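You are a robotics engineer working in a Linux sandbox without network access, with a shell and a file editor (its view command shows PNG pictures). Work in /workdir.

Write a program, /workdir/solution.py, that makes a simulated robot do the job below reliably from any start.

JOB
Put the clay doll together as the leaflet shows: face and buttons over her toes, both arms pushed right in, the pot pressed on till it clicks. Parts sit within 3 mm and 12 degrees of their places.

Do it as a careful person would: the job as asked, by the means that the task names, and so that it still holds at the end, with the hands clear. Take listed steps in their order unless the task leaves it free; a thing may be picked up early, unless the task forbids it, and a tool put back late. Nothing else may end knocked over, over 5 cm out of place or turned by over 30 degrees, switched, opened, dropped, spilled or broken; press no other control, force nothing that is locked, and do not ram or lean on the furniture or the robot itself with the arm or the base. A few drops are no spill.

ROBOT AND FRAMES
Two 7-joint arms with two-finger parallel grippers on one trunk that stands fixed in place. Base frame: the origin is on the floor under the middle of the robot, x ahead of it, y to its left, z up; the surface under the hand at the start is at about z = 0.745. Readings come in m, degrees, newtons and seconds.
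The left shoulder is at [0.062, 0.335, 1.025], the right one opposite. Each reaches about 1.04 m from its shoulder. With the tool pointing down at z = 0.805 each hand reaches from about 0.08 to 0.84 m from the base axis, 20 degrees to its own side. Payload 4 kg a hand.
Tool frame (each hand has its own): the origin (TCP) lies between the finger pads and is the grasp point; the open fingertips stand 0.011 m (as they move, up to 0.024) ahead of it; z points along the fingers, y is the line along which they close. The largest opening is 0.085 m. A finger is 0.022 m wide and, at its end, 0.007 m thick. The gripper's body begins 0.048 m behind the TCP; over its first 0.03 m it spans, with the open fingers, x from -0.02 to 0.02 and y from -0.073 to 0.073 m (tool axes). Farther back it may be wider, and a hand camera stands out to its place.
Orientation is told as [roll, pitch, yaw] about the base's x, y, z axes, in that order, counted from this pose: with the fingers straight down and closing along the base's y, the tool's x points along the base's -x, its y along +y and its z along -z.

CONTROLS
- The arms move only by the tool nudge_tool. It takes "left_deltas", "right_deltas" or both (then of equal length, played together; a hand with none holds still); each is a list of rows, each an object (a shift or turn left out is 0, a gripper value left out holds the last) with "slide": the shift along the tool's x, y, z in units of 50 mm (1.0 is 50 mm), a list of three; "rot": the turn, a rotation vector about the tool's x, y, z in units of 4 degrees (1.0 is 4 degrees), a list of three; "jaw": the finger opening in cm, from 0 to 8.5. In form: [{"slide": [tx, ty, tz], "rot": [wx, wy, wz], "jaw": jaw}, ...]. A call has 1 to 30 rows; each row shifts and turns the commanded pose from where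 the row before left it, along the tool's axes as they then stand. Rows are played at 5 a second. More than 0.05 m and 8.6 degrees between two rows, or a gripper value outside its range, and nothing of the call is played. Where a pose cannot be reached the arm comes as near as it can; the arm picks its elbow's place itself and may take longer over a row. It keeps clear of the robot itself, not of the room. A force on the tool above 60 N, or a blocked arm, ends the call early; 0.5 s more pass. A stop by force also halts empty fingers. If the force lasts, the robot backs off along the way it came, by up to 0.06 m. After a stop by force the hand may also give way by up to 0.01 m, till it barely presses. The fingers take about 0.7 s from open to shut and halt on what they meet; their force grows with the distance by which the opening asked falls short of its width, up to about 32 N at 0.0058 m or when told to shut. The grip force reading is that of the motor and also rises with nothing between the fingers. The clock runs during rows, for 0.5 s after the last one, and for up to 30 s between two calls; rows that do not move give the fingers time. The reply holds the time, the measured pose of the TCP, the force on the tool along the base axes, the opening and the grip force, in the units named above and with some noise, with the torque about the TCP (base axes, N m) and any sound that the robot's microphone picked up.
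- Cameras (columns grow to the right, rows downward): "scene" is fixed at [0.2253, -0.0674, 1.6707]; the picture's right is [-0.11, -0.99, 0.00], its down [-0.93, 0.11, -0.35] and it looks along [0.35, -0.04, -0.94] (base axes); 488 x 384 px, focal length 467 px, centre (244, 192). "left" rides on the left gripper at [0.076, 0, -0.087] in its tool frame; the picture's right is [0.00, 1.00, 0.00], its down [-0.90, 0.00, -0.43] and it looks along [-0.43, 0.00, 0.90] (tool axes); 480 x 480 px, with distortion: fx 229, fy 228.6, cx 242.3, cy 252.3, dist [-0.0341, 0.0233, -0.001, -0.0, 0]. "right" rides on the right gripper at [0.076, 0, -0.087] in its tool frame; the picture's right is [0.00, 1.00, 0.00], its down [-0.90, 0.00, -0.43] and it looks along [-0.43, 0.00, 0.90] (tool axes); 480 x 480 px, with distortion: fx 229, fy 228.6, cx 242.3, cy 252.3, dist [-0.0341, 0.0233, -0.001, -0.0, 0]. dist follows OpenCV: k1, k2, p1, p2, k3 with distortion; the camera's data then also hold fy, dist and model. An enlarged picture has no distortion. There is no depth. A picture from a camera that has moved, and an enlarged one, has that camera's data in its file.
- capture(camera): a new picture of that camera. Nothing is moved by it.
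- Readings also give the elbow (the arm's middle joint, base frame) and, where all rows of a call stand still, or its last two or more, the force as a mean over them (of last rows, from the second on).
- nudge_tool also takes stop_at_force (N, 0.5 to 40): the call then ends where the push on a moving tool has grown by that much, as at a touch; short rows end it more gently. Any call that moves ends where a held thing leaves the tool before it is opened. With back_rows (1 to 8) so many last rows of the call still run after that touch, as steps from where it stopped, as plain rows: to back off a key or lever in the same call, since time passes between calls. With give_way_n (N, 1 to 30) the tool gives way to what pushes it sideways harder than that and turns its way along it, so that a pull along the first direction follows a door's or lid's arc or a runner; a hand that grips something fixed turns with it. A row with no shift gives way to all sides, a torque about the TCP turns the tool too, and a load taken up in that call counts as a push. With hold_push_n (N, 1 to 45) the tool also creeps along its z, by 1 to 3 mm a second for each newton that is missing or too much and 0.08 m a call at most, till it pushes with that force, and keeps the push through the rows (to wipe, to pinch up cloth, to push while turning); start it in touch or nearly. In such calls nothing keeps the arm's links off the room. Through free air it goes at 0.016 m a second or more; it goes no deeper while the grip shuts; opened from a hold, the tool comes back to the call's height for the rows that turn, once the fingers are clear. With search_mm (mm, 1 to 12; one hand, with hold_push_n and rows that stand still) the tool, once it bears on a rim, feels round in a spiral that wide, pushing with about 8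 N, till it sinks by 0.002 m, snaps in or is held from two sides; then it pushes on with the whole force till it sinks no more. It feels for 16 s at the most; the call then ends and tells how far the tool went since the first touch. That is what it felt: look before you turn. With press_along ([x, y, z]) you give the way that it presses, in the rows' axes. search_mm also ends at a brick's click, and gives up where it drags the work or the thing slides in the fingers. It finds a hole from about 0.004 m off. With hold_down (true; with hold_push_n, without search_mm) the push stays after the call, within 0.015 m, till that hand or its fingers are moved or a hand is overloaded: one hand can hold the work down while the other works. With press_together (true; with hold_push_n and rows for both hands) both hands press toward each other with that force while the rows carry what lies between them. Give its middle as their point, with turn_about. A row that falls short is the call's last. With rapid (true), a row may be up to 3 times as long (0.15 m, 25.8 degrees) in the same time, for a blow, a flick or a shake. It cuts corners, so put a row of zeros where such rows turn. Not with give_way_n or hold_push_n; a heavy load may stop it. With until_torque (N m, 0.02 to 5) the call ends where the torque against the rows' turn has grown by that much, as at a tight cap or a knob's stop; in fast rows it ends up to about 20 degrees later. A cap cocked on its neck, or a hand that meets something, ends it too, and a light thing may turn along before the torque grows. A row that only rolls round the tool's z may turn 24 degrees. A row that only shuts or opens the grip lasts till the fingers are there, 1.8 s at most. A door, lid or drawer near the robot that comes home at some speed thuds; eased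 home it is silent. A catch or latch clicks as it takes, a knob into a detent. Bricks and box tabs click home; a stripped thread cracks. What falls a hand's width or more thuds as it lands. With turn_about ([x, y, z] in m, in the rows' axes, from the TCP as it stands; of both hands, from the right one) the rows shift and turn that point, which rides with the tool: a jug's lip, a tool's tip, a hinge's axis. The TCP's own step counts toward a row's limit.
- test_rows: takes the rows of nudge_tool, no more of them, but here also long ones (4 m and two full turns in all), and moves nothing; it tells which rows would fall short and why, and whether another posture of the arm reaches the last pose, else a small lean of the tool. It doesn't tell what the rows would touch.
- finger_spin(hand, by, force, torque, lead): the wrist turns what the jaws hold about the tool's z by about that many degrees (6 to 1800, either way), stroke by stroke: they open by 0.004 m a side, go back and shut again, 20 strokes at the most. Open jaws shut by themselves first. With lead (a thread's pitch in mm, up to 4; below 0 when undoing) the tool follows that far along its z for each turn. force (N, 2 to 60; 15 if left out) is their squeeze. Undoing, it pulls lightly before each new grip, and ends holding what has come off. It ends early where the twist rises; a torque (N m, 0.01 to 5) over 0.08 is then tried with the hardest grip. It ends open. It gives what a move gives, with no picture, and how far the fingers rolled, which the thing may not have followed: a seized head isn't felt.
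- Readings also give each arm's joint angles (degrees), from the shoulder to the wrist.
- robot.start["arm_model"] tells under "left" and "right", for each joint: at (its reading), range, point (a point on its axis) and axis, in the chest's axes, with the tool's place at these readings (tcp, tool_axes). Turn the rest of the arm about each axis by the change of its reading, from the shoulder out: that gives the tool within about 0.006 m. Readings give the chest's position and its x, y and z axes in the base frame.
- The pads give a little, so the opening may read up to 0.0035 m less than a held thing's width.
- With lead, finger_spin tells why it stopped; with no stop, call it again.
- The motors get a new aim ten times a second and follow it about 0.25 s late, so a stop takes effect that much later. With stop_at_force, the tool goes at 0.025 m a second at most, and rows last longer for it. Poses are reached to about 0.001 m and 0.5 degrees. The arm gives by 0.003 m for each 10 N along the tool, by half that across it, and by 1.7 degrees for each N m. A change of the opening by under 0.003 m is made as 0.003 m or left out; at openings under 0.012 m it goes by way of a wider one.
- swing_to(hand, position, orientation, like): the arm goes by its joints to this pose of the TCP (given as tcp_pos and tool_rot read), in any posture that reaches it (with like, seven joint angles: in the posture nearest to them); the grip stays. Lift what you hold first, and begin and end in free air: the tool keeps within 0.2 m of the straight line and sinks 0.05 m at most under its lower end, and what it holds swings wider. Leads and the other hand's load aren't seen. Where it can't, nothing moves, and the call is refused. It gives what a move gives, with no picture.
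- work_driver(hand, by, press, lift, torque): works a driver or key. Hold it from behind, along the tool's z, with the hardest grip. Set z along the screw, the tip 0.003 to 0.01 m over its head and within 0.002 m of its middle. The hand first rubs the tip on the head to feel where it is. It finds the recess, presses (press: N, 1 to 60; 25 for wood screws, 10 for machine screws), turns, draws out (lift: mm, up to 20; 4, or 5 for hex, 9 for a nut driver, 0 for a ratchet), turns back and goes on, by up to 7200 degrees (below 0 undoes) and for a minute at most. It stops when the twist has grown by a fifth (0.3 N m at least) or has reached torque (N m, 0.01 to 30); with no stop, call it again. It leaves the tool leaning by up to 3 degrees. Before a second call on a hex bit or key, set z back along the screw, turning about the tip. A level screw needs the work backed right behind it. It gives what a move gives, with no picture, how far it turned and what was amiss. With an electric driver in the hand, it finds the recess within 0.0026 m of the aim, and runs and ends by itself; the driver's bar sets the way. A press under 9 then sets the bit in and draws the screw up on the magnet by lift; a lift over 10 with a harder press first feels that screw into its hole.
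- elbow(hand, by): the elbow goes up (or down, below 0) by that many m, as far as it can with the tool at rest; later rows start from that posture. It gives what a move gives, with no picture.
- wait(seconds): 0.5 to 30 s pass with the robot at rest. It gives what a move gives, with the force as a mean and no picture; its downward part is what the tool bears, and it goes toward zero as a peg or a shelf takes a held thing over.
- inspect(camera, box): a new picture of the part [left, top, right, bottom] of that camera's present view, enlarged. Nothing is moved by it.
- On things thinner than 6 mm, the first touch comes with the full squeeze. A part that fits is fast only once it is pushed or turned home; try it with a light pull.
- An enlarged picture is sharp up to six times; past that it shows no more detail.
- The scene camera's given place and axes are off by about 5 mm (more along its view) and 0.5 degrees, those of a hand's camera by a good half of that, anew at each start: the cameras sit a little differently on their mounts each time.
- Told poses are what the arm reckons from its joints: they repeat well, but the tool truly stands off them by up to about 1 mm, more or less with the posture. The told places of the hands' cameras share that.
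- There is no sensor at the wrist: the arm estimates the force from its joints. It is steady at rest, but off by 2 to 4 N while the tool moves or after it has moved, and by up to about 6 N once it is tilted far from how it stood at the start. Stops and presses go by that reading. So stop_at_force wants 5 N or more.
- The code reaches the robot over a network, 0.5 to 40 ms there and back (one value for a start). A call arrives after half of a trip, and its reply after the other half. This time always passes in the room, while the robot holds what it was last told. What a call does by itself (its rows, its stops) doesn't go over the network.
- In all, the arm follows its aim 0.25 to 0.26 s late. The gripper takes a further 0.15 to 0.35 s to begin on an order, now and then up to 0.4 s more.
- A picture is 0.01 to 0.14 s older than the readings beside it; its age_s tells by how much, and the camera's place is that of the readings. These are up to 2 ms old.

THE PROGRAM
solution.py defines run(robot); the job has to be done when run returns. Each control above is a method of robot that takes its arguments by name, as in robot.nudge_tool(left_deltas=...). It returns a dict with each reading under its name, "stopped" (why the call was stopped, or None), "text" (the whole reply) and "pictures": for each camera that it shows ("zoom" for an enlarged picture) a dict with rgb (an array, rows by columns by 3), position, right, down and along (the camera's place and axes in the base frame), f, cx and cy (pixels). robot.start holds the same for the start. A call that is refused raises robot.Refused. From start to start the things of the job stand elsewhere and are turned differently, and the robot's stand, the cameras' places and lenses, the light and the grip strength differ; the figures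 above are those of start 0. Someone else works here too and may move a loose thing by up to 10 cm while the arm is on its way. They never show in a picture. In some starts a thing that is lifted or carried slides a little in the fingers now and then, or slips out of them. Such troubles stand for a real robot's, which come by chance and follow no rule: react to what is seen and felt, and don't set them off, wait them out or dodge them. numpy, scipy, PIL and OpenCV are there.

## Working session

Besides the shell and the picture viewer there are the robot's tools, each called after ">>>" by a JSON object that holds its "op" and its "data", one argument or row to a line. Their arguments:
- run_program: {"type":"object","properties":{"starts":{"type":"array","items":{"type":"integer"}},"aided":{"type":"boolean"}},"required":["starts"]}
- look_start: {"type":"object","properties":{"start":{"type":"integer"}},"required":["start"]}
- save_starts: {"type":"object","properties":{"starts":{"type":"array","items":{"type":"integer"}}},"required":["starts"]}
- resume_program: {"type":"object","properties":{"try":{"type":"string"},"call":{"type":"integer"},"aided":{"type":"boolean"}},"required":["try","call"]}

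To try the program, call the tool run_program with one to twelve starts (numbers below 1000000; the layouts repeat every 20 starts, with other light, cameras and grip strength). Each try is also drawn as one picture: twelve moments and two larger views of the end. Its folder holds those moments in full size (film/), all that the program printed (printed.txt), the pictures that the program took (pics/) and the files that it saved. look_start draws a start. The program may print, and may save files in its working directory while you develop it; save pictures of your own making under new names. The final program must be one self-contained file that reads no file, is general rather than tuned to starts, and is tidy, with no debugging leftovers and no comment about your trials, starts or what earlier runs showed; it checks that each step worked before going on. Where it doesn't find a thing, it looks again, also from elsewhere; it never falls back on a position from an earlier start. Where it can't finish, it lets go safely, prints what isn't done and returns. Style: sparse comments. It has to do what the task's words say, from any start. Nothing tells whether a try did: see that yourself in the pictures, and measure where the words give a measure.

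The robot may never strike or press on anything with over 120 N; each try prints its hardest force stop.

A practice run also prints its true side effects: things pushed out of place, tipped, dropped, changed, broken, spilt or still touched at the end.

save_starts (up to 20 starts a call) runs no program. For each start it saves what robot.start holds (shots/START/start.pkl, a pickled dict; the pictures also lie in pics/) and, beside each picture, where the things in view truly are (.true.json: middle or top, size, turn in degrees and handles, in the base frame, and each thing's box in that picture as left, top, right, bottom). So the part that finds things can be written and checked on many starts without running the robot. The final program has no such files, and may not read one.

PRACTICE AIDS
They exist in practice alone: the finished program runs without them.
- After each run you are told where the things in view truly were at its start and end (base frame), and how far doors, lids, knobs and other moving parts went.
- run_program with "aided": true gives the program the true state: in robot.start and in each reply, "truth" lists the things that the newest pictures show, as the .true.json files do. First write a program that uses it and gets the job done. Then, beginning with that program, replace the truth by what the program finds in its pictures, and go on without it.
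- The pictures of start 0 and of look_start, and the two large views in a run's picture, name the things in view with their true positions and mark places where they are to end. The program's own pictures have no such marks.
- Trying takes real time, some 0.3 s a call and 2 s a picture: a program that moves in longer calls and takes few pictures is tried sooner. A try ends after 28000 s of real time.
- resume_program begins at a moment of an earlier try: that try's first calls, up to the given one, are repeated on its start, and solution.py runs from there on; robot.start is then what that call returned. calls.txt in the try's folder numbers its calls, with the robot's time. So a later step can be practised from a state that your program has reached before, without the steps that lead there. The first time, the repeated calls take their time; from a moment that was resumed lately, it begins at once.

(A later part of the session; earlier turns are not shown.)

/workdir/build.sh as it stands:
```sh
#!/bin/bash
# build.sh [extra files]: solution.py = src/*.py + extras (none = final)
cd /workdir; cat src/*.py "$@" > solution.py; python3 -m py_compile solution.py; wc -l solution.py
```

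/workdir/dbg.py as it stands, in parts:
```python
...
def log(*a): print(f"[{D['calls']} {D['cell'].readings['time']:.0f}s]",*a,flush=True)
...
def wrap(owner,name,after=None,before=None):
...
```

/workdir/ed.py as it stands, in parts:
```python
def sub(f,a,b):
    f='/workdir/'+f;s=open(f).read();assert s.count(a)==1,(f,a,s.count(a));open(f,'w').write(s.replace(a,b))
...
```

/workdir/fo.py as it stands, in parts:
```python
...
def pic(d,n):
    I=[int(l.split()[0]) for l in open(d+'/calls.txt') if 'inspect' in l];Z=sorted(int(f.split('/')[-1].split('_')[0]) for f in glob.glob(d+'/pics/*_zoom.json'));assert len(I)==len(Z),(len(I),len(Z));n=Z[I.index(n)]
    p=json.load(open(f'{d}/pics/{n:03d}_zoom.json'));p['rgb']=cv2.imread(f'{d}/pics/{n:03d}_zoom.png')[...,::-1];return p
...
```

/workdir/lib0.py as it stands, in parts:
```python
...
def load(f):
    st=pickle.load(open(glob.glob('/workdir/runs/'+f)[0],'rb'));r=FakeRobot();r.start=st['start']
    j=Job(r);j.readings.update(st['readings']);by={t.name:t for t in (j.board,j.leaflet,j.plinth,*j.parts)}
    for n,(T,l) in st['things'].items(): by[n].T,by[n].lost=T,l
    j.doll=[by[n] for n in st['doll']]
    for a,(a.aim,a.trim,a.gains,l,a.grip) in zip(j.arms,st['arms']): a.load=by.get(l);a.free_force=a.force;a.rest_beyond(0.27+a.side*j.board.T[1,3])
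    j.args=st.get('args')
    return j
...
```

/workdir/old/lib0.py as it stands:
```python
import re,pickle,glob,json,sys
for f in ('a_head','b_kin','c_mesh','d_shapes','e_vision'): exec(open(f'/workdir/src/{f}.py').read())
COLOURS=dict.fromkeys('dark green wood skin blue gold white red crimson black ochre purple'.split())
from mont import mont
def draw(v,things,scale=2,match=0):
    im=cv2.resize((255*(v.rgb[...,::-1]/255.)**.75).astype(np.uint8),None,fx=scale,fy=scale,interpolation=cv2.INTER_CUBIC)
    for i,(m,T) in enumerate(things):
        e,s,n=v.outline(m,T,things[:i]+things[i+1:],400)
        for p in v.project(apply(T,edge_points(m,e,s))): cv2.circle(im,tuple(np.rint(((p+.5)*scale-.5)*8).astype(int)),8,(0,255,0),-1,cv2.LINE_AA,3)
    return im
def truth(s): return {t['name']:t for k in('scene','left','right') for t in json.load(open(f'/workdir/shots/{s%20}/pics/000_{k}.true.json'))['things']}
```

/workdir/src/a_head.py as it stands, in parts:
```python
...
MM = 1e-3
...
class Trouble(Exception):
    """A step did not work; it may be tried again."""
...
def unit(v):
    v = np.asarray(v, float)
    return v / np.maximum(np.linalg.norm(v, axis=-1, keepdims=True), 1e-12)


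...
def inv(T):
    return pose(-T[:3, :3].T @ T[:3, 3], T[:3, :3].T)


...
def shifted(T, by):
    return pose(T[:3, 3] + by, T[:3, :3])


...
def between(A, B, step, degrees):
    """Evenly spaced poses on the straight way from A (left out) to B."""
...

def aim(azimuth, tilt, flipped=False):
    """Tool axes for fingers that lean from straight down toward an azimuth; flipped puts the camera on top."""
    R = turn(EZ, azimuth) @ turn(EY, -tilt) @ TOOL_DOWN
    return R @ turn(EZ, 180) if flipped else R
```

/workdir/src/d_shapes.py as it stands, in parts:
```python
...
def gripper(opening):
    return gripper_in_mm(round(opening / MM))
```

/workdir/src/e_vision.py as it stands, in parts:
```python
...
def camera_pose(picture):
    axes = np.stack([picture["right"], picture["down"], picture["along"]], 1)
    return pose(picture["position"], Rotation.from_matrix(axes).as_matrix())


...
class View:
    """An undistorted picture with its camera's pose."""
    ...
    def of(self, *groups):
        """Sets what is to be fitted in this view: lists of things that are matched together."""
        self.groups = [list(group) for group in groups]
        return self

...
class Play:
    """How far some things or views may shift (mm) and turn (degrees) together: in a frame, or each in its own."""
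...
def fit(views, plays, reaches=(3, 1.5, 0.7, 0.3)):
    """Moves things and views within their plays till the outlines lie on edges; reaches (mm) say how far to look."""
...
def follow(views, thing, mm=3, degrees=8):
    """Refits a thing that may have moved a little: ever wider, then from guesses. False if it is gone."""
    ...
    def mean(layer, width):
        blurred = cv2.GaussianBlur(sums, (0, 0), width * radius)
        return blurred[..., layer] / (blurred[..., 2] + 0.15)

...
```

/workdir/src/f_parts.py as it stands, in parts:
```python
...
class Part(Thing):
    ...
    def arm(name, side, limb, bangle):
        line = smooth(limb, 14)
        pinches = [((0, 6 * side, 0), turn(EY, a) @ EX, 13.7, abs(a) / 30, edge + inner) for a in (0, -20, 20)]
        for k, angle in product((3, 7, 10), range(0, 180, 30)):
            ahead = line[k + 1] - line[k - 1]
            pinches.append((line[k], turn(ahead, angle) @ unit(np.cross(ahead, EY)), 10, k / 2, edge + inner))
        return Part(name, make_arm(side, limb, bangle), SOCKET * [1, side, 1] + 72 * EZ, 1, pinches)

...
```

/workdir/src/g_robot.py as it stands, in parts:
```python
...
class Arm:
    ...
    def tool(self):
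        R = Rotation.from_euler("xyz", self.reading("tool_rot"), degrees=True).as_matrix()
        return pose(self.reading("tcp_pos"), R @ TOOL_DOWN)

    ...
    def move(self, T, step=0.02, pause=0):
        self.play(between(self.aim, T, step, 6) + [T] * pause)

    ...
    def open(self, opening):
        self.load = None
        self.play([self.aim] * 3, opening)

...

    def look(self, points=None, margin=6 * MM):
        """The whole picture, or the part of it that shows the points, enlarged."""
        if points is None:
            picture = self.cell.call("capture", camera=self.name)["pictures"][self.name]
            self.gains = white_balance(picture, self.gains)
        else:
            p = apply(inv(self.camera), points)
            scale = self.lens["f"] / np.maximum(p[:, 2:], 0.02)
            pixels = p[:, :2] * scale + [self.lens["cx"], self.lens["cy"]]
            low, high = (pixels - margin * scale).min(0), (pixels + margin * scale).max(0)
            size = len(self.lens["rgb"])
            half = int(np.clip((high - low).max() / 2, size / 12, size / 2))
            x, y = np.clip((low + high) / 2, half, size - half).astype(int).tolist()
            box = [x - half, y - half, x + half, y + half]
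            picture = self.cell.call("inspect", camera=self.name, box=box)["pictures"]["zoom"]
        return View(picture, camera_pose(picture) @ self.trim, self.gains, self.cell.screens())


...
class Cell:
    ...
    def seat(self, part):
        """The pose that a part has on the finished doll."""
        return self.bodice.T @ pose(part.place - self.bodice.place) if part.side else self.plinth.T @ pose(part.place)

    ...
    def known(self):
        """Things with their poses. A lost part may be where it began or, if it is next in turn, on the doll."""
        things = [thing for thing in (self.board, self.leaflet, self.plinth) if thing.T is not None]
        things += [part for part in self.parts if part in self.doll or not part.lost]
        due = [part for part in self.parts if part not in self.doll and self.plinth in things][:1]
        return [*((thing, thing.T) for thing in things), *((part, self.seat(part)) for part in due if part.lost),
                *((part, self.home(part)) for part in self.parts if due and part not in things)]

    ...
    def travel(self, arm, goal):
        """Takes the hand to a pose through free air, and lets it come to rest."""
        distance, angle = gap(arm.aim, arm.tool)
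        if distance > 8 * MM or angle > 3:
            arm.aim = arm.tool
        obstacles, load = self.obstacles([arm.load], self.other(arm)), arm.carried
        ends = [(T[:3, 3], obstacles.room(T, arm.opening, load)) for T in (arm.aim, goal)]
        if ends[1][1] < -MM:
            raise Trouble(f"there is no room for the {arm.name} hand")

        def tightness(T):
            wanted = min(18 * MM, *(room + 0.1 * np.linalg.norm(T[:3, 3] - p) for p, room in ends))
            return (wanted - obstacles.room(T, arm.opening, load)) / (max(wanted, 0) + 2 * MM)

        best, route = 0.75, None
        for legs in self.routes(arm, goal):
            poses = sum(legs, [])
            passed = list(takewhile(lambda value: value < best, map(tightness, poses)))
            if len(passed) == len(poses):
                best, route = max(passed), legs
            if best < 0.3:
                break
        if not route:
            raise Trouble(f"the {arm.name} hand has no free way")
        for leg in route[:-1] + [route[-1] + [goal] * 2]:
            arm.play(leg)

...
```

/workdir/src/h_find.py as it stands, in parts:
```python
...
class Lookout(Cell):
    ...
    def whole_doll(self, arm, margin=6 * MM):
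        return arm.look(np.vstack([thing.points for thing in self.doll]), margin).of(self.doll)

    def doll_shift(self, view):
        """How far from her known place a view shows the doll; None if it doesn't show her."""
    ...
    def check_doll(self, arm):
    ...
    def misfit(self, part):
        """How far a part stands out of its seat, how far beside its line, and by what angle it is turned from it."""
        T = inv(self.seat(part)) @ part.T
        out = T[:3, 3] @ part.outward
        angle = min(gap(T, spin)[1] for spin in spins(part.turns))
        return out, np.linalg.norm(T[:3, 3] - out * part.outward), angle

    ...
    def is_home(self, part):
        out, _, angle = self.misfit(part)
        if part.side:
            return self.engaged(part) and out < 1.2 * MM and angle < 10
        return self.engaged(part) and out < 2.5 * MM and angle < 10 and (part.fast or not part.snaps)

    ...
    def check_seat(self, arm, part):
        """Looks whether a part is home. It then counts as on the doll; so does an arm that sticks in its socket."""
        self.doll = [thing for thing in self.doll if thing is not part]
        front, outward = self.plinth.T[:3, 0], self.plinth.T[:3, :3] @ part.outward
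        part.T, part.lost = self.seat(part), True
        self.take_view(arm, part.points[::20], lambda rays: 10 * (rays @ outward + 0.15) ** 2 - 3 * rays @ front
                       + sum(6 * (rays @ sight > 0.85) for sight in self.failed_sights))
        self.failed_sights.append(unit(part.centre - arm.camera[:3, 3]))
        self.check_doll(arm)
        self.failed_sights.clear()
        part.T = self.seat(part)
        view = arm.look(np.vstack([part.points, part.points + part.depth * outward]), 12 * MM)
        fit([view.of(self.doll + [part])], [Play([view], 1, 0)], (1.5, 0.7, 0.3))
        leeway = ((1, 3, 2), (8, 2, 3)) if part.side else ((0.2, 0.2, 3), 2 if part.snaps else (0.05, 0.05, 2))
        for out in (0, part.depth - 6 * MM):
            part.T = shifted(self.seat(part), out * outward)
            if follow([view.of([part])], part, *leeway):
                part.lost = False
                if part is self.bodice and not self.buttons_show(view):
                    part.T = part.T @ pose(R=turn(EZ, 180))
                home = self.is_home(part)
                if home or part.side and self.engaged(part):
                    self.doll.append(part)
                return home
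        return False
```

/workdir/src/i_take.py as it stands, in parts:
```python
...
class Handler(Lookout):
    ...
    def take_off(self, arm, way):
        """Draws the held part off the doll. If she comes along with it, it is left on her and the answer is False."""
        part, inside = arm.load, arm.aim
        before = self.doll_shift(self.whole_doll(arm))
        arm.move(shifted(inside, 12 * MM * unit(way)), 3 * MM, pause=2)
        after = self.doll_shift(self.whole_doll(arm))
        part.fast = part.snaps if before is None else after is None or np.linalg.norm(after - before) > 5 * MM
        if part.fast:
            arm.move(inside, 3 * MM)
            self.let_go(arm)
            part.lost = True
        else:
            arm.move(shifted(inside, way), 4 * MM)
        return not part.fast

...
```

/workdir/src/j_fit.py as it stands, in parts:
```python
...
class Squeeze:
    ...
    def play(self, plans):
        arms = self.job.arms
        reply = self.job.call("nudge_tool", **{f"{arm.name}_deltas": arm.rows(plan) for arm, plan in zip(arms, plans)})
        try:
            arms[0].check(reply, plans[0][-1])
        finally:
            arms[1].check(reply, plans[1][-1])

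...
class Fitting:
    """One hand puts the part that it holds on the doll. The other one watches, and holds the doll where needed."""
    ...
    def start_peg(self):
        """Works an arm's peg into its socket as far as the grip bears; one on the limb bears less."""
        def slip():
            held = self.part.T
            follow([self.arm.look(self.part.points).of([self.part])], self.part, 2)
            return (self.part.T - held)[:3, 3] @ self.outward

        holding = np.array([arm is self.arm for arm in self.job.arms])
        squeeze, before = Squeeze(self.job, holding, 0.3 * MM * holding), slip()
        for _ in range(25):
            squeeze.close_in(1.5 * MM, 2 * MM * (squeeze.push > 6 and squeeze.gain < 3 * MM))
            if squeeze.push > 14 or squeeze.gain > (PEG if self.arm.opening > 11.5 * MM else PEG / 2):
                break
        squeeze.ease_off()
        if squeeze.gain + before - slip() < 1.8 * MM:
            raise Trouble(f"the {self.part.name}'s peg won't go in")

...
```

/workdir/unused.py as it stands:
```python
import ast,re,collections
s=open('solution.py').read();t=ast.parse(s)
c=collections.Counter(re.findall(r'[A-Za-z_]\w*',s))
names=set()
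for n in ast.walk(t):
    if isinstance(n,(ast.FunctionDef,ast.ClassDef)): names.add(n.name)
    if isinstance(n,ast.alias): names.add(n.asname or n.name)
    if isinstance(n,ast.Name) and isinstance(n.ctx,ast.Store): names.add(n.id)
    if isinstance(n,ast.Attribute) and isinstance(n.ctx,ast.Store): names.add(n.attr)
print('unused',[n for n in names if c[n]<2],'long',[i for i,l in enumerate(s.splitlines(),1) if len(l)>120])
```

View /tmp/a.png

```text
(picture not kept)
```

```bash
cd /workdir; cat > t3.py <<'EOF'
exec(open('fo.py').read())
res={}
for d in sorted(glob.glob('runs/03[78]_start*')+glob.glob('runs/04[04]_start*')):
    L=open(d+'/log.txt').read();m=re.search(r"\[(\d+) \d+s\] === SAVED lowered",L)
    if not m: continue
    L=L[m.end():]
    for name in('raised','lowered'):
        s=re.search(rf"\[(\d+) \d+s\] SEAT {name} arm \w+ \[ *(\S+)",L)
        if not s: continue
        c=int(s[1]);hand=re.findall(r'travel (\w+)',L[:s.start()])[-1]
        for mode in range(4):
            j=load(d[5:]+f'/state_{m[1]}.pkl');a=j.arms[hand=='right'];p=j.parts[-2+(name=='lowered')]
            for q in j.parts[-2:]: q.T=j.seat(q)
            j.doll=[t for t in j.doll if t is not p];p.lost=True
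            w=.085 if '044' in d else (.019 if hand=='left' else .011)
            def V(c):
                q=pic(d,c);return View(q,camera_pose(q)@a.trim,a.gains,j.known()+[(gripper(w),camera_pose(q)@inv(a.mount))]).of(j.doll)
            j.whole_doll=lambda arm:V(c-1)
            try: j.check_doll(a)
            except Trouble: continue
            p.T=j.seat(p);v=V(c)
            fit([v.of(j.doll+[p])],[Play([v],1,0)],(1.5,.7,.3))
            if mode&1: fit([v.of([j.bodice])],[Play([v],.5,0)],(.7,.3))
            follow([v.of([p])],p,(.1 if mode&2 else 1,3,2),(8,2,3))
            res.setdefault((name,mode),[]).append(j.misfit(p)[0]*1000)
for k,v in res.items(): print(k,len(v),f'mean {np.mean(v):.2f} sd {np.std(v):.2f}',np.sort(v)[[0,1,-3,-2,-1]])
EOF
./py t3.py
```

```text
('raised', 0) 28 mean 0.47 sd 0.41 [-0.19  0.05  1.25  1.31  1.41]
('raised', 1) 28 mean 0.46 sd 0.33 [-0.06  0.06  1.05  1.09  1.34]
('raised', 2) 28 mean 0.48 sd 0.41 [-0.1  -0.01  1.24  1.36  1.42]
('raised', 3) 28 mean 0.47 sd 0.33 [-0.08  0.05  1.07  1.08  1.36]
('lowered', 0) 28 mean 0.45 sd 0.30 [-0.18 -0.1   0.88  1.08  1.13]
('lowered', 1) 28 mean 0.32 sd 0.34 [-0.5  -0.33  0.63  0.7   1.17]
('lowered', 2) 28 mean 0.46 sd 0.30 [-0.19 -0.09  0.9   1.06  1.13]
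('lowered', 3) 28 mean 0.34 sd 0.32 [-0.27 -0.26  0.66  0.85  1.17]
```

```bash
cd /workdir && cat > e.py <<'EOF'
exec(open('ed.py').read())
sub('src/i_take.py','''        part, inside = arm.load, arm.aim
        before = self.doll_shift(self.whole_doll(arm))
        arm.move(shifted(inside, 12 * MM * unit(way)), 3 * MM, pause=2)
        after = self.doll_shift(self.whole_doll(arm))
        part.fast = part.snaps if before is None else after is None or np.linalg.norm(after - before) > 5 * MM
''','''        def lead():
            shift = self.doll_shift(self.whole_doll(arm))
            return None if shift is None else (arm.tool[:3, 3] + arm.slip() - shift) @ unit(way)

        part, inside, before = arm.load, arm.aim, lead()
        arm.move(shifted(inside, 12 * MM * unit(way)), 3 * MM, pause=2)
        after = lead()
        part.fast = part.snaps if before is None else after is None or after - before < 7 * MM
''')
sub('src/g_robot.py','''    def look(self, points=None''','''    def slip(self):
        """How far the load has slid in the fingers, as the camera sees it."""
        view, held = self.look(self.load.points).of([self.load]), self.load.T
        follow([view], self.load, 2)
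        return (self.load.T - held)[:3, 3]

    def look(self, points=None''')
sub('src/j_fit.py','''        def slip():
            held = self.part.T
            follow([self.arm.look(self.part.points).of([self.part])], self.part, 2)
            return (self.part.T - held)[:3, 3] @ self.outward

''','')
sub('src/j_fit.py','''0.3 * MM * holding), slip()''','''0.3 * MM * holding), self.arm.slip()''')
sub('src/j_fit.py','''squeeze.gain + before - slip() < 1.8''','''squeeze.gain + (before - self.arm.slip()) @ self.outward < 1.8''')
sub('src/a_head.py','''def aim(azimuth''','''def slowed(start, poses):
    """The same way, in short steps where it sinks, so that nothing unseen is struck hard."""
    steps = zip([start, *poses], poses)
    return [T for A, B in steps for T in (between(A, B, 0.01, 5) if (A - B)[2, 3] > 0.01 else [B])]


def aim(azimuth''')
sub('src/g_robot.py','''            arm.play(leg)''','''            arm.play(slowed(arm.aim, leg))''')
sub('src/h_find.py','''        leeway = ((1, 3, 2)''','''        if part.side:
            fit([view.of([self.bodice])], [Play([view], 0.5, 0)], (0.7, 0.3))
        leeway = ((1, 3, 2)''')
sub('src/h_find.py','out < 1.2 * MM','out < 1.4 * MM')
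EOF
python3 e.py && ./build.sh && python3 unused.py; ./lg 044_start123 622 745 'out |gain' | cut -c1-170 | head -32
```

```text
2129 solution.py
unused ['run'] long []
[622 949s] present 0.90 0.80 raised arm [579.49 35.51 848.59] [2.64 0.69 -3.14] 
[622 949s] SEAT raised arm False [5.3 0.52 4.5]
[622 949s] === SAVED raised arm
[622 949s] GRASP lowered arm right az 90 tilt 50 axis [1. 0. 0.] centre in tool [-1.13 -6.7 30.19]
[626 965s] travel right [628.72 -250.79 830.97] az 90 tilt 50 cam 0.8 [-40. 72. -55. 73. 2. 59. 99.] [9. -8. 24. 0. -26. 3. 18.] [0.]
[627 965s] present 0.78 0.77 lowered arm [628.02 -199.41 804.97] [1.85 -0.04 0.12] 
[629 968s] present 0.75 0.76 lowered arm [628. -198.98 804.89] [1.85 -0.04 0.12] 
[634 975s] shut 0.0137 [2. 2.1 3.2]
[635 976s] ! nudge_tool {'stopped': 'stopped in row 1 (right hand): the held thing left the tool; the commanded pose is now the measured one'}
[636 980s] travel right [450. -270. 1040.] az 75 tilt 20 cam 0.3 [-50. 17. -56. 99. -6. 64. 74.] [18. -5. 25. 0. -9. 2. 9.] [0.]
[640 990s] travel left [513.15 -11.48 893.04] az 0 tilt 45 cam -0.7 [28. 42. -41. 110. 95. 60. 51.] [6. -3. 10. 0. -3. -6. -0.] [0.01]
[641 990s] present 0.87 0.94 plinth [580.52 14.03 755.39] [0.01 -0.02 0.76] 
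[642 990s] ABSENT 0.18 0.04 lowered arm [580.36 -3.47 846.29] [-7.88 -1.02 -2.91] 
[642 990s] ABSENT 0.15 0.05 lowered arm [580.93 -5.54 851.47] [-0.46 0.03 0.76] 
[642 990s] SEAT lowered arm False [3.18 2.41 0.71]
[642 990s] >>> FIND
[645 1001s] travel left [450. 285.28 1040.] az -75 tilt 20 cam 0.3 [-45. 15. -44. 99. -10. 66. 80.] [11. -2. 14. 0. -5. 1. 5.] [0.]
[648 1001s] sightings lowered arm [[645. -197.5 763.6]
[649 1005s] travel right [607.73 -228.2 897.73] az 60 tilt 25 cam 0.4 [-25. 40. -38. 93. 5. 39. 53.] [-2. 1. -3. 0. 3. -0. -2.] [0.]
[652 1014s] travel right [597.91 -241.81 891.66] az 60 tilt 15 cam -0.3 [13. 35. 17. 91. -29. 51. -102.] [-20. 1. -31. -1. 24. -4. -19.] [0.]
[653 1014s] present 0.83 0.84 lowered arm [628.09 -197.28 804.23] [1.63 -0.18 -0.62] 
[653 1014s] GRASP lowered arm right az 89 tilt 26 axis [1. 0. 0.] centre in tool [3.47 -6.7 32.8]
[656 1033s] travel right [627.54 -233.94 851.11] az 89 tilt 26 cam 0.4 [-26. 56. -44. 77. 12. 56. 80.] [7. -5. 16. 0. -17. -0. 12.] [0.]
[657 1033s] present 0.85 0.75 lowered arm [627.9 -197.73 804.3] [1.63 -0.18 -0.62] 
[659 1035s] present 0.79 0.67 lowered arm [627.92 -197.55 804.25] [1.63 -0.18 -0.62] 
[664 1041s] shut 0.0137 [1.3 0.5 -0.1]
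[675 1048s] present 0.82 0.65 lowered arm [628.9 -211.92 806.92] [2.6 -0.62 0.37] 
[677 1057s] travel left [455.45 -41.6 913.75] az -30 tilt 45 cam -0.7 [21. 32. -41. 124. 115. 38. 55.] [20. -6. 27. 1. 8. -13. -13.] [0.15]
[678 1057s] present 0.85 0.93 plinth [579.91 14.01 755.78] [0. -0.02 0.72] 
[682 1063s] travel right [532.26 -40.1 864.1] az 92 tilt 22 cam 0.4 [-4. 46. -41. 90. 12. 43. 56.] [5. -3. 9. -0. -10. -0. 8.] [0.]
[683 1063s] shift [0. 0.63 -1.35]
[687 1063s] present 0.73 0.75 lowered arm [531.99 -18.91 844.27] [-0.99 1.28 -0.11] 
```

```bash
cd /workdir && cat > exp.py <<'EOF'

_sp=Fitting.start_peg;_done=set()
def sp(f):
    _sp(f)
    if f.part.name not in _done:
        _done.add(f.part.name);raise Trouble('forced')
Fitting.start_peg=sp
wrap(Arm,'slip',lambda r,a:log('  slip',r*1000,'tool',a.tool[:3,3]*1000))
EOF
./build.sh dbg.py exp.py
```

```text
2252 solution.py
```

>>> {"op": "resume_program", "data": {
  "try": "044_start143",
  "call": 530,
  "aided": true
}}

```text
start 143: the program ran to its end; ended at 1396 s after 357 calls; force stops 0; side effects: none; picture: runs/045_start143/film.png
truly, at the start (base frame, m): doll skirt middle [0.628, 0.14, 0.788], turned -90.0 degrees; doll belt middle [0.523, 0.22, 0.767], turned -90.0 degrees; doll bodice middle [0.628, 0.22, 0.779], turned -90.0 degrees; doll necklace middle [0.523, 0.14, 0.766], turned -90.0 degrees; doll head middle [0.724, -0.1, 0.762], turned -81.0 degrees; head pad middle [0.523, -0.19, 0.766], turned -90.0 degrees; raised arm middle [0.628, -0.164, 0.83], turned -90.0 degrees; lowered arm middle [0.62, -0.203, 0.789], turned -90.0 degrees; doll pot middle [0.584, -0.099, 0.767], turned -134.0 degrees; doll plinth middle [0.578, 0.015, 0.835], turned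 -90.0 degrees; doll board middle [0.578, 0.015, 0.778], turned -90.0 degrees; doll leaflet middle [0.847, 0.015, 0.878], turned -89.0 degrees
truly, at the end (base frame, m): doll skirt middle [0.58, 0.015, 0.794], turned -87.0 degrees; doll belt middle [0.58, 0.015, 0.823], turned -87.0 degrees; doll bodice middle [0.579, 0.015, 0.843], turned -87.0 degrees; doll necklace middle [0.579, 0.015, 0.862], turned -87.0 degrees; doll head middle [0.584, 0.016, 0.883], turned -87.0 degrees; head pad middle [0.579, 0.015, 0.903], turned -88.0 degrees; raised arm middle [0.579, 0.038, 0.877], turned -87.0 degrees; lowered arm middle [0.573, -0.007, 0.834], turned -89.0 degrees; doll pot middle [0.58, 0.015, 0.92], turned -52.0 degrees; doll plinth middle [0.58, 0.015, 0.835], turned -89.0 degrees; orange t-shirt middle [0.721, 0.455, 0.777], its own corners (two of the hem, then the upper outer ends) [[0.642, 0.45, 0.746], [0.714, 0.458, 0.746], [0.77, 0.356, 0.746], [0.666, 0.532, 0.746]], the middle of its top edge [0.805, 0.432, 0.75], 20% lying open; doll board middle [0.578, 0.015, 0.778], turned -90.0 degrees
restored /workdir/runs/044_start143/state_530.pkl | forced. | forced. | not right home: pot. | the pot is fast on the doll. | The doll is together. 1089s cpu 99s 199MB
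```

```bash
cd /workdir && grep -E "slip|TAKEN|SEAT|TROUBLE|move |shift" runs/045_start143/log.txt | sed -E 's/ +/ /g; s/\[ /[/g; s/ \]/]/g' | cut -c1-130 | head -44; awk '/gain/{l=$0;g=1;next} g{print l;g=0}' runs/045_start143/log.txt | sed -E 's/ +/ /g' | cut -c1-170
```

```text
[563 870s] shift [0.9 0.33 2.17]
[589 908s] shift [0.25 -2.13 -1.44]
[596 916s] slip [0.03 -0.33 0.71] tool [577.8 69.4 873.2]
[609 929s] slip [0.34 0.96 0.33] tool [578.1 66.1 874.4]
[610 929s] shift [1.06 -1.23 -0.43]
[611 929s] slip [0.07 1. 0.21] tool [578.1 66.1 874.4]
[612 935s] l move 6 [576.5 71. 875.3] off [-1.08 -6.52 2.17] 0.7 F [0. -10. 1.6] w 0.0079
[613 935s] shift [0.36 1.83 1.35]
[614 935s] slip [0.54 1. 0.29] tool [576.5 71. 875.3]
[617 941s] TAKEN OFF False
[619 944s] TROUBLE in carry_out : forced
[629 969s] SEAT raised arm False [7.12 1.77 4.37]
[660 1023s] shift [1.27 -0.7 -0.76]
[685 1062s] shift [1.15 2.99 1.73]
[692 1070s] slip [0.04 0.25 0.63] tool [579.5 -38.6 857.6]
[704 1081s] slip [-0.06 0.07 0.27] tool [580.7 -35.7 857.8]
[705 1081s] shift [1.3 1.64 -0.4]
[706 1081s] slip [0.06 -0.11 0.86] tool [580.7 -35.7 857.8]
[708 1087s] shift [0.32 -3.65 -0.16]
[709 1087s] slip [-0.38 -0.02 0.41] tool [579.6 -41.4 858.]
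[712 1095s] TAKEN OFF False
[714 1098s] TROUBLE in carry_out : forced
[726 1127s] SEAT lowered arm False [7.08 1.62 2.71]
[733 1145s] shift [2.1 0.38 0.45]
[742 1164s] shift [1.31 -1.27 -1.18]
[789 1221s] SEAT pot False [0.01 0.07 0.34]
[792 1224s] SEAT raised arm True [0.86 2.31 4.07]
[795 1227s] SEAT lowered arm True [0.47 1.62 2.09]
[809 1271s] shift [2.38 -0.9 1.15]
[810 1271s] slip [0.73 -0.08 1.17] tool [582.9 20.7 931.1]
[812 1275s] shift [2.43 -0.74 9.77]
[813 1275s] slip [0.48 0.26 0.92] tool [583.2 20.7 942.7]
[816 1282s] TAKEN OFF False
[816 1282s] TROUBLE in put_on : the pot is fast on the doll
[822 1295s] SEAT pot True [-0.03 0.16 0.7]
[828 1312s] shift [1.39 1.43 1.83]
[837 1331s] shift [0.29 -0. -1.61]
[878 1381s] SEAT pot True [0. 0.07 0.26]
[881 1384s] SEAT raised arm True [0.82 2.02 3.79]
[884 1386s] SEAT lowered arm True [0.4 0.71 1.38]
[605 927s] gain 3.2 push 14.7 [ 0.5 -2.7 0.9] [1.2 0.6 0.1] 7.9 23.8 t1 y0 [ 0. 29. 34.] t3 y2
Trying again: forced.
[700 1079s] gain 3.5 push 15.0 [ 1.1 -1. 0.2] [ 1.2 2.5 -0.1] 24.5 13.7 t1 y1 [-1. 30. 33.] t1 y3 [ -8. -28. -9.] t3 y-2
Trying again: forced.
[773 1191s] gain 18.5 push 32.6 [ 0.6 -9. -0.2] [1.5 9.5 0.2] 8.3 0.0 t0 y3 [ 0. 23. 34.] t3 y2 [ -6. -22. -9.] t2 y-2
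Trying again: not right home: pot.
Trying again: the pot is fast on the doll.
[863 1354s] gain 4.4 push 28.3 [ 0.4 -1.6 -0.2] [ 0.5 2.8 -0.4] 7.9 0.0 t1 y3 [ 0. 22. 34.] t4 y1 [ -7. -22. -9.] t3 y-2
```

```bash
cd /workdir && ./build.sh dbg.py
```

```text
2244 solution.py
```

>>> {"op": "run_program", "data": {
  "starts": [160,161,163,165,167,170,176,177]
}}

```text
start 160: the program ran to its end; ended at 1250 s after 502 calls; force stops 0; side effects: dl skirt broken; picture: runs/046_start160/film.png
truly, at the start (base frame, m): doll skirt middle [0.628, 0.04, 0.788], turned -90.0 degrees; doll belt middle [0.523, 0.12, 0.767], turned -90.0 degrees; doll bodice middle [0.628, 0.12, 0.779], turned -90.0 degrees; doll necklace middle [0.523, 0.04, 0.766], turned -90.0 degrees; doll head middle [0.48, -0.193, 0.772], turned 12.0 degrees; head pad middle [0.523, -0.29, 0.766], turned -90.0 degrees; raised arm middle [0.628, -0.264, 0.83], turned -90.0 degrees; lowered arm middle [0.62, -0.303, 0.789], turned -90.0 degrees; doll pot middle [0.681, -0.128, 0.767], turned -16.0 degrees; doll plinth middle [0.578, -0.085, 0.835], turned -90.0 degrees; doll board middle [0.578, -0.085, 0.778], turned -90.0 degrees; orange t-shirt middle [0.721, 0.355, 0.777], its own corners (two of the hem, then the upper outer ends) [[0.642, 0.35, 0.746], [0.714, 0.358, 0.746], [0.77, 0.256, 0.746], [0.666, 0.432, 0.746]], the middle of its top edge [0.805, 0.332, 0.75], 20% lying open
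truly, at the end (base frame, m): doll belt middle [0.523, 0.12, 0.767], turned -90.0 degrees; doll bodice middle [0.628, 0.12, 0.779], turned -90.0 degrees; doll necklace middle [0.523, 0.04, 0.766], turned -90.0 degrees; doll head middle [0.48, -0.193, 0.772], turned 12.0 degrees; head pad middle [0.523, -0.29, 0.766], turned -90.0 degrees; raised arm middle [0.628, -0.264, 0.83], turned -90.0 degrees; lowered arm middle [0.62, -0.303, 0.789], turned -90.0 degrees; doll pot middle [0.681, -0.128, 0.767], turned -16.0 degrees; orange t-shirt middle [0.721, 0.355, 0.777], its own corners (two of the hem, then the upper outer ends) [[0.642, 0.35, 0.746], [0.714, 0.358, 0.746], [0.77, 0.256, 0.746], [0.666, 0.432, 0.746]], the middle of its top edge [0.805, 0.332, 0.75], 20% lying open; doll plinth middle [0.578, -0.085, 0.835], turned -90.0 degrees; doll board middle [0.578, -0.085, 0.778], turned -90.0 degrees
the skirt slipped out of the fingers. | the skirt is nowhere to be seen. | the skirt is nowhere to be seen. | the skirt is nowhere to be seen. | the skirt is nowhere to be seen. | the skirt is nowhere to be seen. | the skirt is nowhere to be seen. | the right hand has no free way. | the right hand has no free way. | the skirt slipped out of the fingers. | the skirt is nowhere to be seen. | Not done: skirt, belt, bodice, necklace, head, pad, pot, raised arm, l 1305s cpu 239s 347MB

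start 161: the program ran to its end; ended at 1350 s after 836 calls; force stops 0; side effects: none; picture: runs/046_start161/film.png
truly, at the start (base frame, m): doll skirt middle [0.628, 0.09, 0.788], turned -90.0 degrees; doll belt middle [0.523, 0.17, 0.767], turned -90.0 degrees; doll bodice middle [0.628, 0.17, 0.779], turned -90.0 degrees; doll necklace middle [0.523, 0.09, 0.766], turned -90.0 degrees; doll head middle [0.727, 0.021, 0.761], turned -47.0 degrees; head pad middle [0.523, -0.24, 0.766], turned -90.0 degrees; raised arm middle [0.628, -0.214, 0.83], turned -90.0 degrees; lowered arm middle [0.62, -0.253, 0.789], turned -90.0 degrees; doll pot middle [0.647, -0.138, 0.767], turned -77.0 degrees; doll plinth middle [0.578, -0.035, 0.835], turned -90.0 degrees; doll board middle [0.578, -0.035, 0.778], turned -90.0 degrees; doll leaflet middle [0.855, -0.049, 0.878], turned -92.0 degrees
truly, at the end (base frame, m): doll skirt middle [0.581, -0.031, 0.794], turned -86.0 degrees; doll belt middle [0.581, -0.031, 0.823], turned -86.0 degrees; doll bodice middle [0.58, -0.031, 0.843], turned -88.0 degrees; doll necklace middle [0.58, -0.031, 0.862], turned -88.0 degrees; doll head middle [0.585, -0.031, 0.883], turned -88.0 degrees; raised arm middle [0.581, -0.008, 0.876], turned -88.0 degrees; lowered arm middle [0.574, -0.054, 0.835], turned -86.0 degrees; doll pot middle [0.581, -0.031, 0.92], turned -14.0 degrees; orange t-shirt middle [0.721, 0.404, 0.777], its own corners (two of the hem, then the upper outer ends) [[0.642, 0.4, 0.746], [0.714, 0.408, 0.746], [0.77, 0.306, 0.746], [0.666, 0.481, 0.746]], the middle of its top edge [0.805, 0.382, 0.75], 20% lying open; doll plinth middle [0.581, -0.031, 0.835], turned -86.0 degrees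; doll board middle [0.579, -0.033, 0.778], turned -90.0 degrees
the fingers missed the lowered arm. | The doll is together. 2161s cpu 196s 349MB

start 163: the program ran to its end; ended at 1211 s after 788 calls; force stops 0; side effects: none; picture: runs/046_start163/film.png
truly, at the start (base frame, m): doll skirt middle [0.628, 0.14, 0.788], turned -90.0 degrees; doll belt middle [0.523, 0.22, 0.767], turned -90.0 degrees; doll bodice middle [0.628, 0.22, 0.779], turned -90.0 degrees; doll necklace middle [0.523, 0.14, 0.766], turned -90.0 degrees; doll head middle [0.724, -0.1, 0.762], turned -81.0 degrees; head pad middle [0.523, -0.19, 0.766], turned -90.0 degrees; raised arm middle [0.628, -0.164, 0.83], turned -90.0 degrees; lowered arm middle [0.62, -0.203, 0.789], turned -90.0 degrees; doll pot middle [0.584, -0.099, 0.767], turned -134.0 degrees; doll plinth middle [0.578, 0.015, 0.835], turned -90.0 degrees; doll board middle [0.578, 0.015, 0.778], turned -90.0 degrees; orange t-shirt middle [0.721, 0.455, 0.777], its own corners (two of the hem, then the upper outer ends) [[0.642, 0.45, 0.746], [0.714, 0.458, 0.746], [0.77, 0.356, 0.746], [0.666, 0.532, 0.746]], the middle of its top edge [0.805, 0.432, 0.75], 20% lying open
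truly, at the end (base frame, m): doll skirt middle [0.578, 0.016, 0.794], turned -90.0 degrees; doll belt middle [0.578, 0.016, 0.823], turned -90.0 degrees; doll bodice middle [0.577, 0.016, 0.843], turned -90.0 degrees; doll necklace middle [0.577, 0.016, 0.862], turned -90.0 degrees; doll head middle [0.582, 0.016, 0.883], turned -90.0 degrees; raised arm middle [0.579, 0.039, 0.876], turned -93.0 degrees; lowered arm middle [0.57, -0.007, 0.835], turned -87.0 degrees; doll pot middle [0.578, 0.016, 0.92], turned 161.0 degrees; doll plinth middle [0.578, 0.016, 0.835], turned -87.0 degrees; orange t-shirt middle [0.721, 0.455, 0.777], its own corners (two of the hem, then the upper outer ends) [[0.642, 0.45, 0.746], [0.714, 0.458, 0.746], [0.77, 0.356, 0.746], [0.666, 0.532, 0.746]], the middle of its top edge [0.805, 0.432, 0.75], 20% lying open; doll board middle [0.578, 0.015, 0.778], turned -90.0 degrees
The doll is together. 1999s cpu 175s 352MB

start 165: the program ran to its end; ended at 1252 s after 787 calls; force stops 0; side effects: none; picture: runs/046_start165/film.png
truly, at the start (base frame, m): doll skirt middle [0.678, 0.04, 0.788], turned -90.0 degrees; doll belt middle [0.573, 0.12, 0.767], turned -90.0 degrees; doll bodice middle [0.678, 0.12, 0.779], turned -90.0 degrees; doll necklace middle [0.573, 0.04, 0.766], turned -90.0 degrees; doll head middle [0.713, -0.119, 0.772], turned -14.0 degrees; head pad middle [0.573, -0.29, 0.766], turned -90.0 degrees; raised arm middle [0.678, -0.264, 0.83], turned -90.0 degrees; lowered arm middle [0.67, -0.303, 0.789], turned -90.0 degrees; doll pot middle [0.565, -0.183, 0.767], turned 25.0 degrees; doll plinth middle [0.628, -0.085, 0.835], turned -90.0 degrees; orange t-shirt middle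 [0.771, 0.355, 0.777], its own corners (two of the hem, then the upper outer ends) [[0.692, 0.35, 0.746], [0.764, 0.358, 0.746], [0.82, 0.256, 0.746], [0.716, 0.432, 0.746]], the middle of its top edge [0.855, 0.332, 0.75], 20% lying open; doll board middle [0.628, -0.085, 0.778], turned -90.0 degrees
truly, at the end (base frame, m): doll skirt middle [0.628, -0.074, 0.794], turned -94.0 degrees; doll belt middle [0.628, -0.074, 0.823], turned -88.0 degrees; doll bodice middle [0.628, -0.074, 0.843], turned -88.0 degrees; doll necklace middle [0.628, -0.074, 0.862], turned -88.0 degrees; doll head middle [0.633, -0.074, 0.883], turned -88.0 degrees; raised arm middle [0.628, -0.051, 0.876], turned -88.0 degrees; lowered arm middle [0.621, -0.097, 0.834], turned -84.0 degrees; doll pot middle [0.628, -0.074, 0.92], turned 29.0 degrees; orange t-shirt middle [0.771, 0.355, 0.777], its own corners (two of the hem, then the upper outer ends) [[0.692, 0.35, 0.746], [0.764, 0.358, 0.746], [0.82, 0.256, 0.746], [0.716, 0.432, 0.746]], the middle of its top edge [0.855, 0.332, 0.75], 20% lying open; doll plinth middle [0.628, -0.074, 0.835], turned -88.0 degrees; doll board middle [0.627, -0.075, 0.778], turned -90.0 degrees
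the raised arm's peg won't go in. | The doll is together. 2193s cpu 191s 367MB

start 167: the program ran to its end; ended at 1277 s after 788 calls; force stops 0; side effects: none; picture: runs/046_start167/film.png
truly, at the start (base frame, m): doll skirt middle [0.528, 0.04, 0.788], turned -90.0 degrees; doll belt middle [0.423, 0.12, 0.767], turned -90.0 degrees; doll bodice middle [0.528, 0.12, 0.779], turned -90.0 degrees; doll necklace middle [0.423, 0.04, 0.766], turned -90.0 degrees; doll head middle [0.619, -0.228, 0.762], turned -156.0 degrees; head pad middle [0.423, -0.29, 0.766], turned -90.0 degrees; raised arm middle [0.528, -0.264, 0.83], turned -90.0 degrees; lowered arm middle [0.52, -0.303, 0.789], turned -90.0 degrees; doll pot middle [0.638, -0.131, 0.759], turned -94.0 degrees; doll plinth middle [0.478, -0.085, 0.835], turned -90.0 degrees; doll board middle [0.478, -0.085, 0.778], turned -90.0 degrees; doll leaflet middle [0.746, -0.087, 0.878], turned -90.0 degrees; orange t-shirt middle [0.621, 0.354, 0.777], its own corners (two of the hem, then the upper outer ends) [[0.542, 0.35, 0.746], [0.614, 0.358, 0.746], [0.67, 0.256, 0.746], [0.566, 0.431, 0.746]], the middle of its top edge [0.705, 0.332, 0.75], 20% lying open
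truly, at the end (base frame, m): doll skirt middle [0.481, -0.084, 0.794], turned -88.0 degrees; doll belt middle [0.48, -0.084, 0.823], turned -88.0 degrees; doll bodice middle [0.48, -0.084, 0.843], turned -88.0 degrees; doll necklace middle [0.48, -0.084, 0.862], turned -88.0 degrees; doll head middle [0.485, -0.084, 0.883], turned -88.0 degrees; head pad middle [0.48, -0.084, 0.903], turned -88.0 degrees; raised arm middle [0.481, -0.061, 0.876], turned -91.0 degrees; lowered arm middle [0.474, -0.107, 0.835], turned -85.0 degrees; doll pot middle [0.481, -0.084, 0.92], turned 139.0 degrees; orange t-shirt middle [0.621, 0.354, 0.777], its own corners (two of the hem, then the upper outer ends) [[0.542, 0.35, 0.746], [0.614, 0.358, 0.746], [0.67, 0.256, 0.746], [0.566, 0.431, 0.746]], the middle of its top edge [0.705, 0.332, 0.75], 20% lying open; doll plinth middle [0.481, -0.084, 0.835], turned -89.0 degrees; doll board middle [0.478, -0.085, 0.778], turned -90.0 degrees; doll leaflet middle [0.746, -0.087, 0.878], turned -90.0 degrees
The doll is together. 2049s cpu 183s 345MB

start 170: the program ran to its end; ended at 1486 s after 891 calls; force stops 0; side effects: none; picture: runs/046_start170/film.png
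truly, at the start (base frame, m): doll skirt middle [0.678, 0.09, 0.788], turned -90.0 degrees; doll belt middle [0.573, 0.17, 0.767], turned -90.0 degrees; doll bodice middle [0.678, 0.17, 0.779], turned -90.0 degrees; doll necklace middle [0.573, 0.09, 0.766], turned -90.0 degrees; doll head middle [0.723, -0.033, 0.772], turned 175.0 degrees; head pad middle [0.573, -0.24, 0.766], turned -90.0 degrees; raised arm middle [0.678, -0.214, 0.83], turned -90.0 degrees; lowered arm middle [0.67, -0.253, 0.789], turned -90.0 degrees; doll pot middle [0.767, -0.185, 0.76], turned 93.0 degrees; doll plinth middle [0.628, -0.035, 0.835], turned -90.0 degrees; doll board middle [0.628, -0.035, 0.778], turned -90.0 degrees
truly, at the end (base frame, m): doll skirt middle [0.628, -0.034, 0.794], turned -89.0 degrees; doll belt middle [0.628, -0.034, 0.823], turned -89.0 degrees; doll bodice middle [0.628, -0.034, 0.843], turned -89.0 degrees; doll necklace middle [0.628, -0.034, 0.862], turned -89.0 degrees; doll head middle [0.633, -0.034, 0.883], turned -89.0 degrees; raised arm middle [0.629, -0.01, 0.876], turned -92.0 degrees; lowered arm middle [0.621, -0.056, 0.835], turned -87.0 degrees; doll pot middle [0.628, -0.034, 0.92], turned 31.0 degrees; doll plinth middle [0.628, -0.034, 0.835], turned -89.0 degrees; doll board middle [0.628, -0.035, 0.778], turned -90.0 degrees; orange t-shirt middle [0.771, 0.404, 0.777], its own corners (two of the hem, then the upper outer ends) [[0.692, 0.4, 0.746], [0.764, 0.408, 0.746], [0.82, 0.306, 0.746], [0.716, 0.481, 0.746]], the middle of its top edge [0.855, 0.382, 0.75], 20% lying open
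the pot won't line up. | the pot won't line up. | The doll is together. 2387s cpu 227s 349MB

start 176: the program ran to its end; ended at 1320 s after 816 calls; force stops 0; side effects: none; picture: runs/046_start176/film.png
truly, at the start (base frame, m): doll skirt middle [0.528, -0.01, 0.788], turned -90.0 degrees; doll belt middle [0.423, 0.07, 0.767], turned -90.0 degrees; doll bodice middle [0.528, 0.07, 0.779], turned -90.0 degrees; doll necklace middle [0.423, -0.01, 0.766], turned -90.0 degrees; doll head middle [0.444, -0.269, 0.773], turned -127.0 degrees; head pad middle [0.423, -0.34, 0.766], turned -90.0 degrees; raised arm middle [0.528, -0.314, 0.83], turned -90.0 degrees; lowered arm middle [0.52, -0.353, 0.789], turned -90.0 degrees; doll pot middle [0.592, -0.244, 0.767], turned -46.0 degrees; doll plinth middle [0.478, -0.135, 0.835], turned -90.0 degrees; doll board middle [0.478, -0.135, 0.778], turned -90.0 degrees; orange t-shirt middle [0.621, 0.304, 0.777], its own corners (two of the hem, then the upper outer ends) [[0.542, 0.3, 0.746], [0.614, 0.308, 0.746], [0.67, 0.206, 0.746], [0.566, 0.381, 0.746]], the middle of its top edge [0.705, 0.282, 0.75], 20% lying open; doll leaflet middle [0.749, -0.099, 0.878], turned -96.0 degrees
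truly, at the end (base frame, m): doll skirt middle [0.478, -0.133, 0.794], turned -89.0 degrees; doll belt middle [0.479, -0.133, 0.823], turned -89.0 degrees; doll bodice middle [0.478, -0.133, 0.843], turned -90.0 degrees; doll necklace middle [0.479, -0.133, 0.862], turned -180.0 degrees; doll head middle [0.484, -0.133, 0.883], turned -90.0 degrees; head pad middle [0.479, -0.133, 0.903], turned -90.0 degrees; raised arm middle [0.48, -0.11, 0.877], turned -92.0 degrees; lowered arm middle [0.471, -0.156, 0.834], turned -90.0 degrees; doll pot middle [0.479, -0.134, 0.92], turned -31.0 degrees; orange t-shirt middle [0.621, 0.304, 0.777], its own corners (two of the hem, then the upper outer ends) [[0.542, 0.3, 0.746], [0.614, 0.308, 0.746], [0.67, 0.206, 0.746], [0.566, 0.381, 0.746]], the middle of its top edge [0.705, 0.282, 0.75], 20% lying open; doll plinth middle [0.479, -0.134, 0.835], turned -89.0 degrees; doll board middle [0.478, -0.135, 0.778], turned -90.0 degrees
The doll is together. 2154s cpu 201s 367MB

start 177: the program ran to its end; ended at 1267 s after 783 calls; force stops 0; side effects: none; picture: runs/046_start177/film.png
truly, at the start (base frame, m): doll skirt middle [0.678, 0.09, 0.788], turned -90.0 degrees; doll belt middle [0.573, 0.17, 0.767], turned -90.0 degrees; doll bodice middle [0.678, 0.17, 0.779], turned -90.0 degrees; doll necklace middle [0.573, 0.09, 0.766], turned -90.0 degrees; doll head middle [0.378, 0.168, 0.761], turned 3.0 degrees; head pad middle [0.573, -0.24, 0.766], turned -90.0 degrees; raised arm middle [0.678, -0.214, 0.83], turned -90.0 degrees; lowered arm middle [0.67, -0.253, 0.789], turned -90.0 degrees; doll pot middle [0.726, -0.094, 0.767], turned -173.0 degrees; doll plinth middle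 [0.628, -0.035, 0.835], turned -90.0 degrees; doll board middle [0.628, -0.035, 0.778], turned -90.0 degrees
truly, at the end (base frame, m): doll skirt middle [0.63, -0.036, 0.794], turned -89.0 degrees; doll belt middle [0.63, -0.035, 0.823], turned -89.0 degrees; doll bodice middle [0.63, -0.035, 0.843], turned -86.0 degrees; doll necklace middle [0.63, -0.036, 0.862], turned -87.0 degrees; doll head middle [0.634, -0.035, 0.883], turned -87.0 degrees; raised arm middle [0.63, -0.013, 0.877], turned -88.0 degrees; lowered arm middle [0.623, -0.059, 0.835], turned -83.0 degrees; doll pot middle [0.63, -0.036, 0.92], turned -167.0 degrees; doll plinth middle [0.63, -0.036, 0.835], turned -89.0 degrees; doll board middle [0.628, -0.035, 0.778], turned -90.0 degrees; orange t-shirt middle [0.771, 0.405, 0.777], its own corners (two of the hem, then the upper outer ends) [[0.692, 0.4, 0.746], [0.764, 0.408, 0.746], [0.82, 0.306, 0.746], [0.716, 0.482, 0.746]], the middle of its top edge [0.855, 0.382, 0.75], 20% lying open
The doll is together. 2119s cpu 183s 348MB
```

```bash
cd /workdir; grep -nE "GRASP|shut|  ! |sightings|present.*skirt|TROUBLE" runs/046_start160/log.txt | sed -E 's/ +/ /g; s/\[ /[/g; s/ \]/]/g' | cut -c1-140 | awk '/sightings/{n++; if(n>7) next} {print}' | head -50
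```

```text
11:[56 75s] present 0.92 0.89 skirt [628.38 40.83 762.67] [-0. -0. 0.08] 
23:[59 75s] sightings head [[482.5 -197.5 765.]
31:[68 107s] sightings pot [[685. -127.5 762.5]
39:[76 140s] GRASP skirt left az -90 tilt 48 axis [1. 0. 0.] centre in tool [-6.39 0. 3.44]
41:[80 149s] present 0.91 0.79 skirt [628.86 40.71 762.66] [-0.01 -0.01 -0.33] 
42:[82 150s] present 0.96 0.67 skirt [628.85 40.18 762.57] [-0.01 -0.01 -0.29] 
43:[87 156s] shut 0.0563 [-1.7 2. 1.7]
44:[88 159s] ! nudge_tool {'stopped': 'stopped in row 9 (left hand): the held thing left the tool; the commanded pose is now the measured on
45:[88 159s] TROUBLE in play : the skirt slipped out of the fingers
48:[91 168s] ! nudge_tool {'heard': 'thud'}
56:[100 186s] sightings skirt [[312.5 290. 765.]]
62:[110 218s] sightings skirt []
65:[115 227s] sightings skirt [[312.5 290. 765.]]
72:[127 263s] sightings skirt []
75:[132 270s] sightings skirt [[312.5 287.5 765.]]
80:[138 287s] TROUBLE in find : the skirt is nowhere to be seen
114:[186 418s] TROUBLE in find : the skirt is nowhere to be seen
148:[234 552s] TROUBLE in find : the skirt is nowhere to be seen
182:[281 684s] TROUBLE in find : the skirt is nowhere to be seen
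216:[328 816s] TROUBLE in find : the skirt is nowhere to be seen
250:[375 948s] TROUBLE in find : the skirt is nowhere to be seen
283:[422 1082s] present 0.44 0.83 skirt [289.99 292.67 763.98] [90.34 10.67 82.03] 
285:[424 1097s] GRASP skirt right az -38 tilt 21 axis [-1. -0. -0.] centre in tool [15.22 0. 14.59]
286:[425 1099s] TROUBLE in travel : the right hand has no free way
288:[426 1100s] GRASP skirt right az -38 tilt 21 axis [-1. -0. -0.] centre in tool [15.22 0. 14.59]
289:[427 1103s] TROUBLE in travel : the right hand has no free way
291:[428 1104s] GRASP skirt right az 22 tilt 35 axis [-0.87 -0.5 -0.] centre in tool [8.36 0. 22.14]
293:[434 1122s] present 0.62 0.77 skirt [291.62 297.78 765.73] [91.85 11.7 72.65] 
294:[436 1127s] present 0.42 0.84 skirt [291.82 297.98 765.73] [91.86 11.7 72.22] 
295:[440 1134s] shut 0.0557 [1.6 3. -1.3]
296:[441 1136s] ! nudge_tool {'stopped': 'stopped in row 9 (right hand): the held thing left the tool; the commanded pose is now the measure
297:[441 1136s] TROUBLE in play : the skirt slipped out of the fingers
319:[473 1199s] TROUBLE in find : the skirt is nowhere to be seen
341:[501 1247s] TROUBLE in find : the skirt is nowhere to be seen
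```

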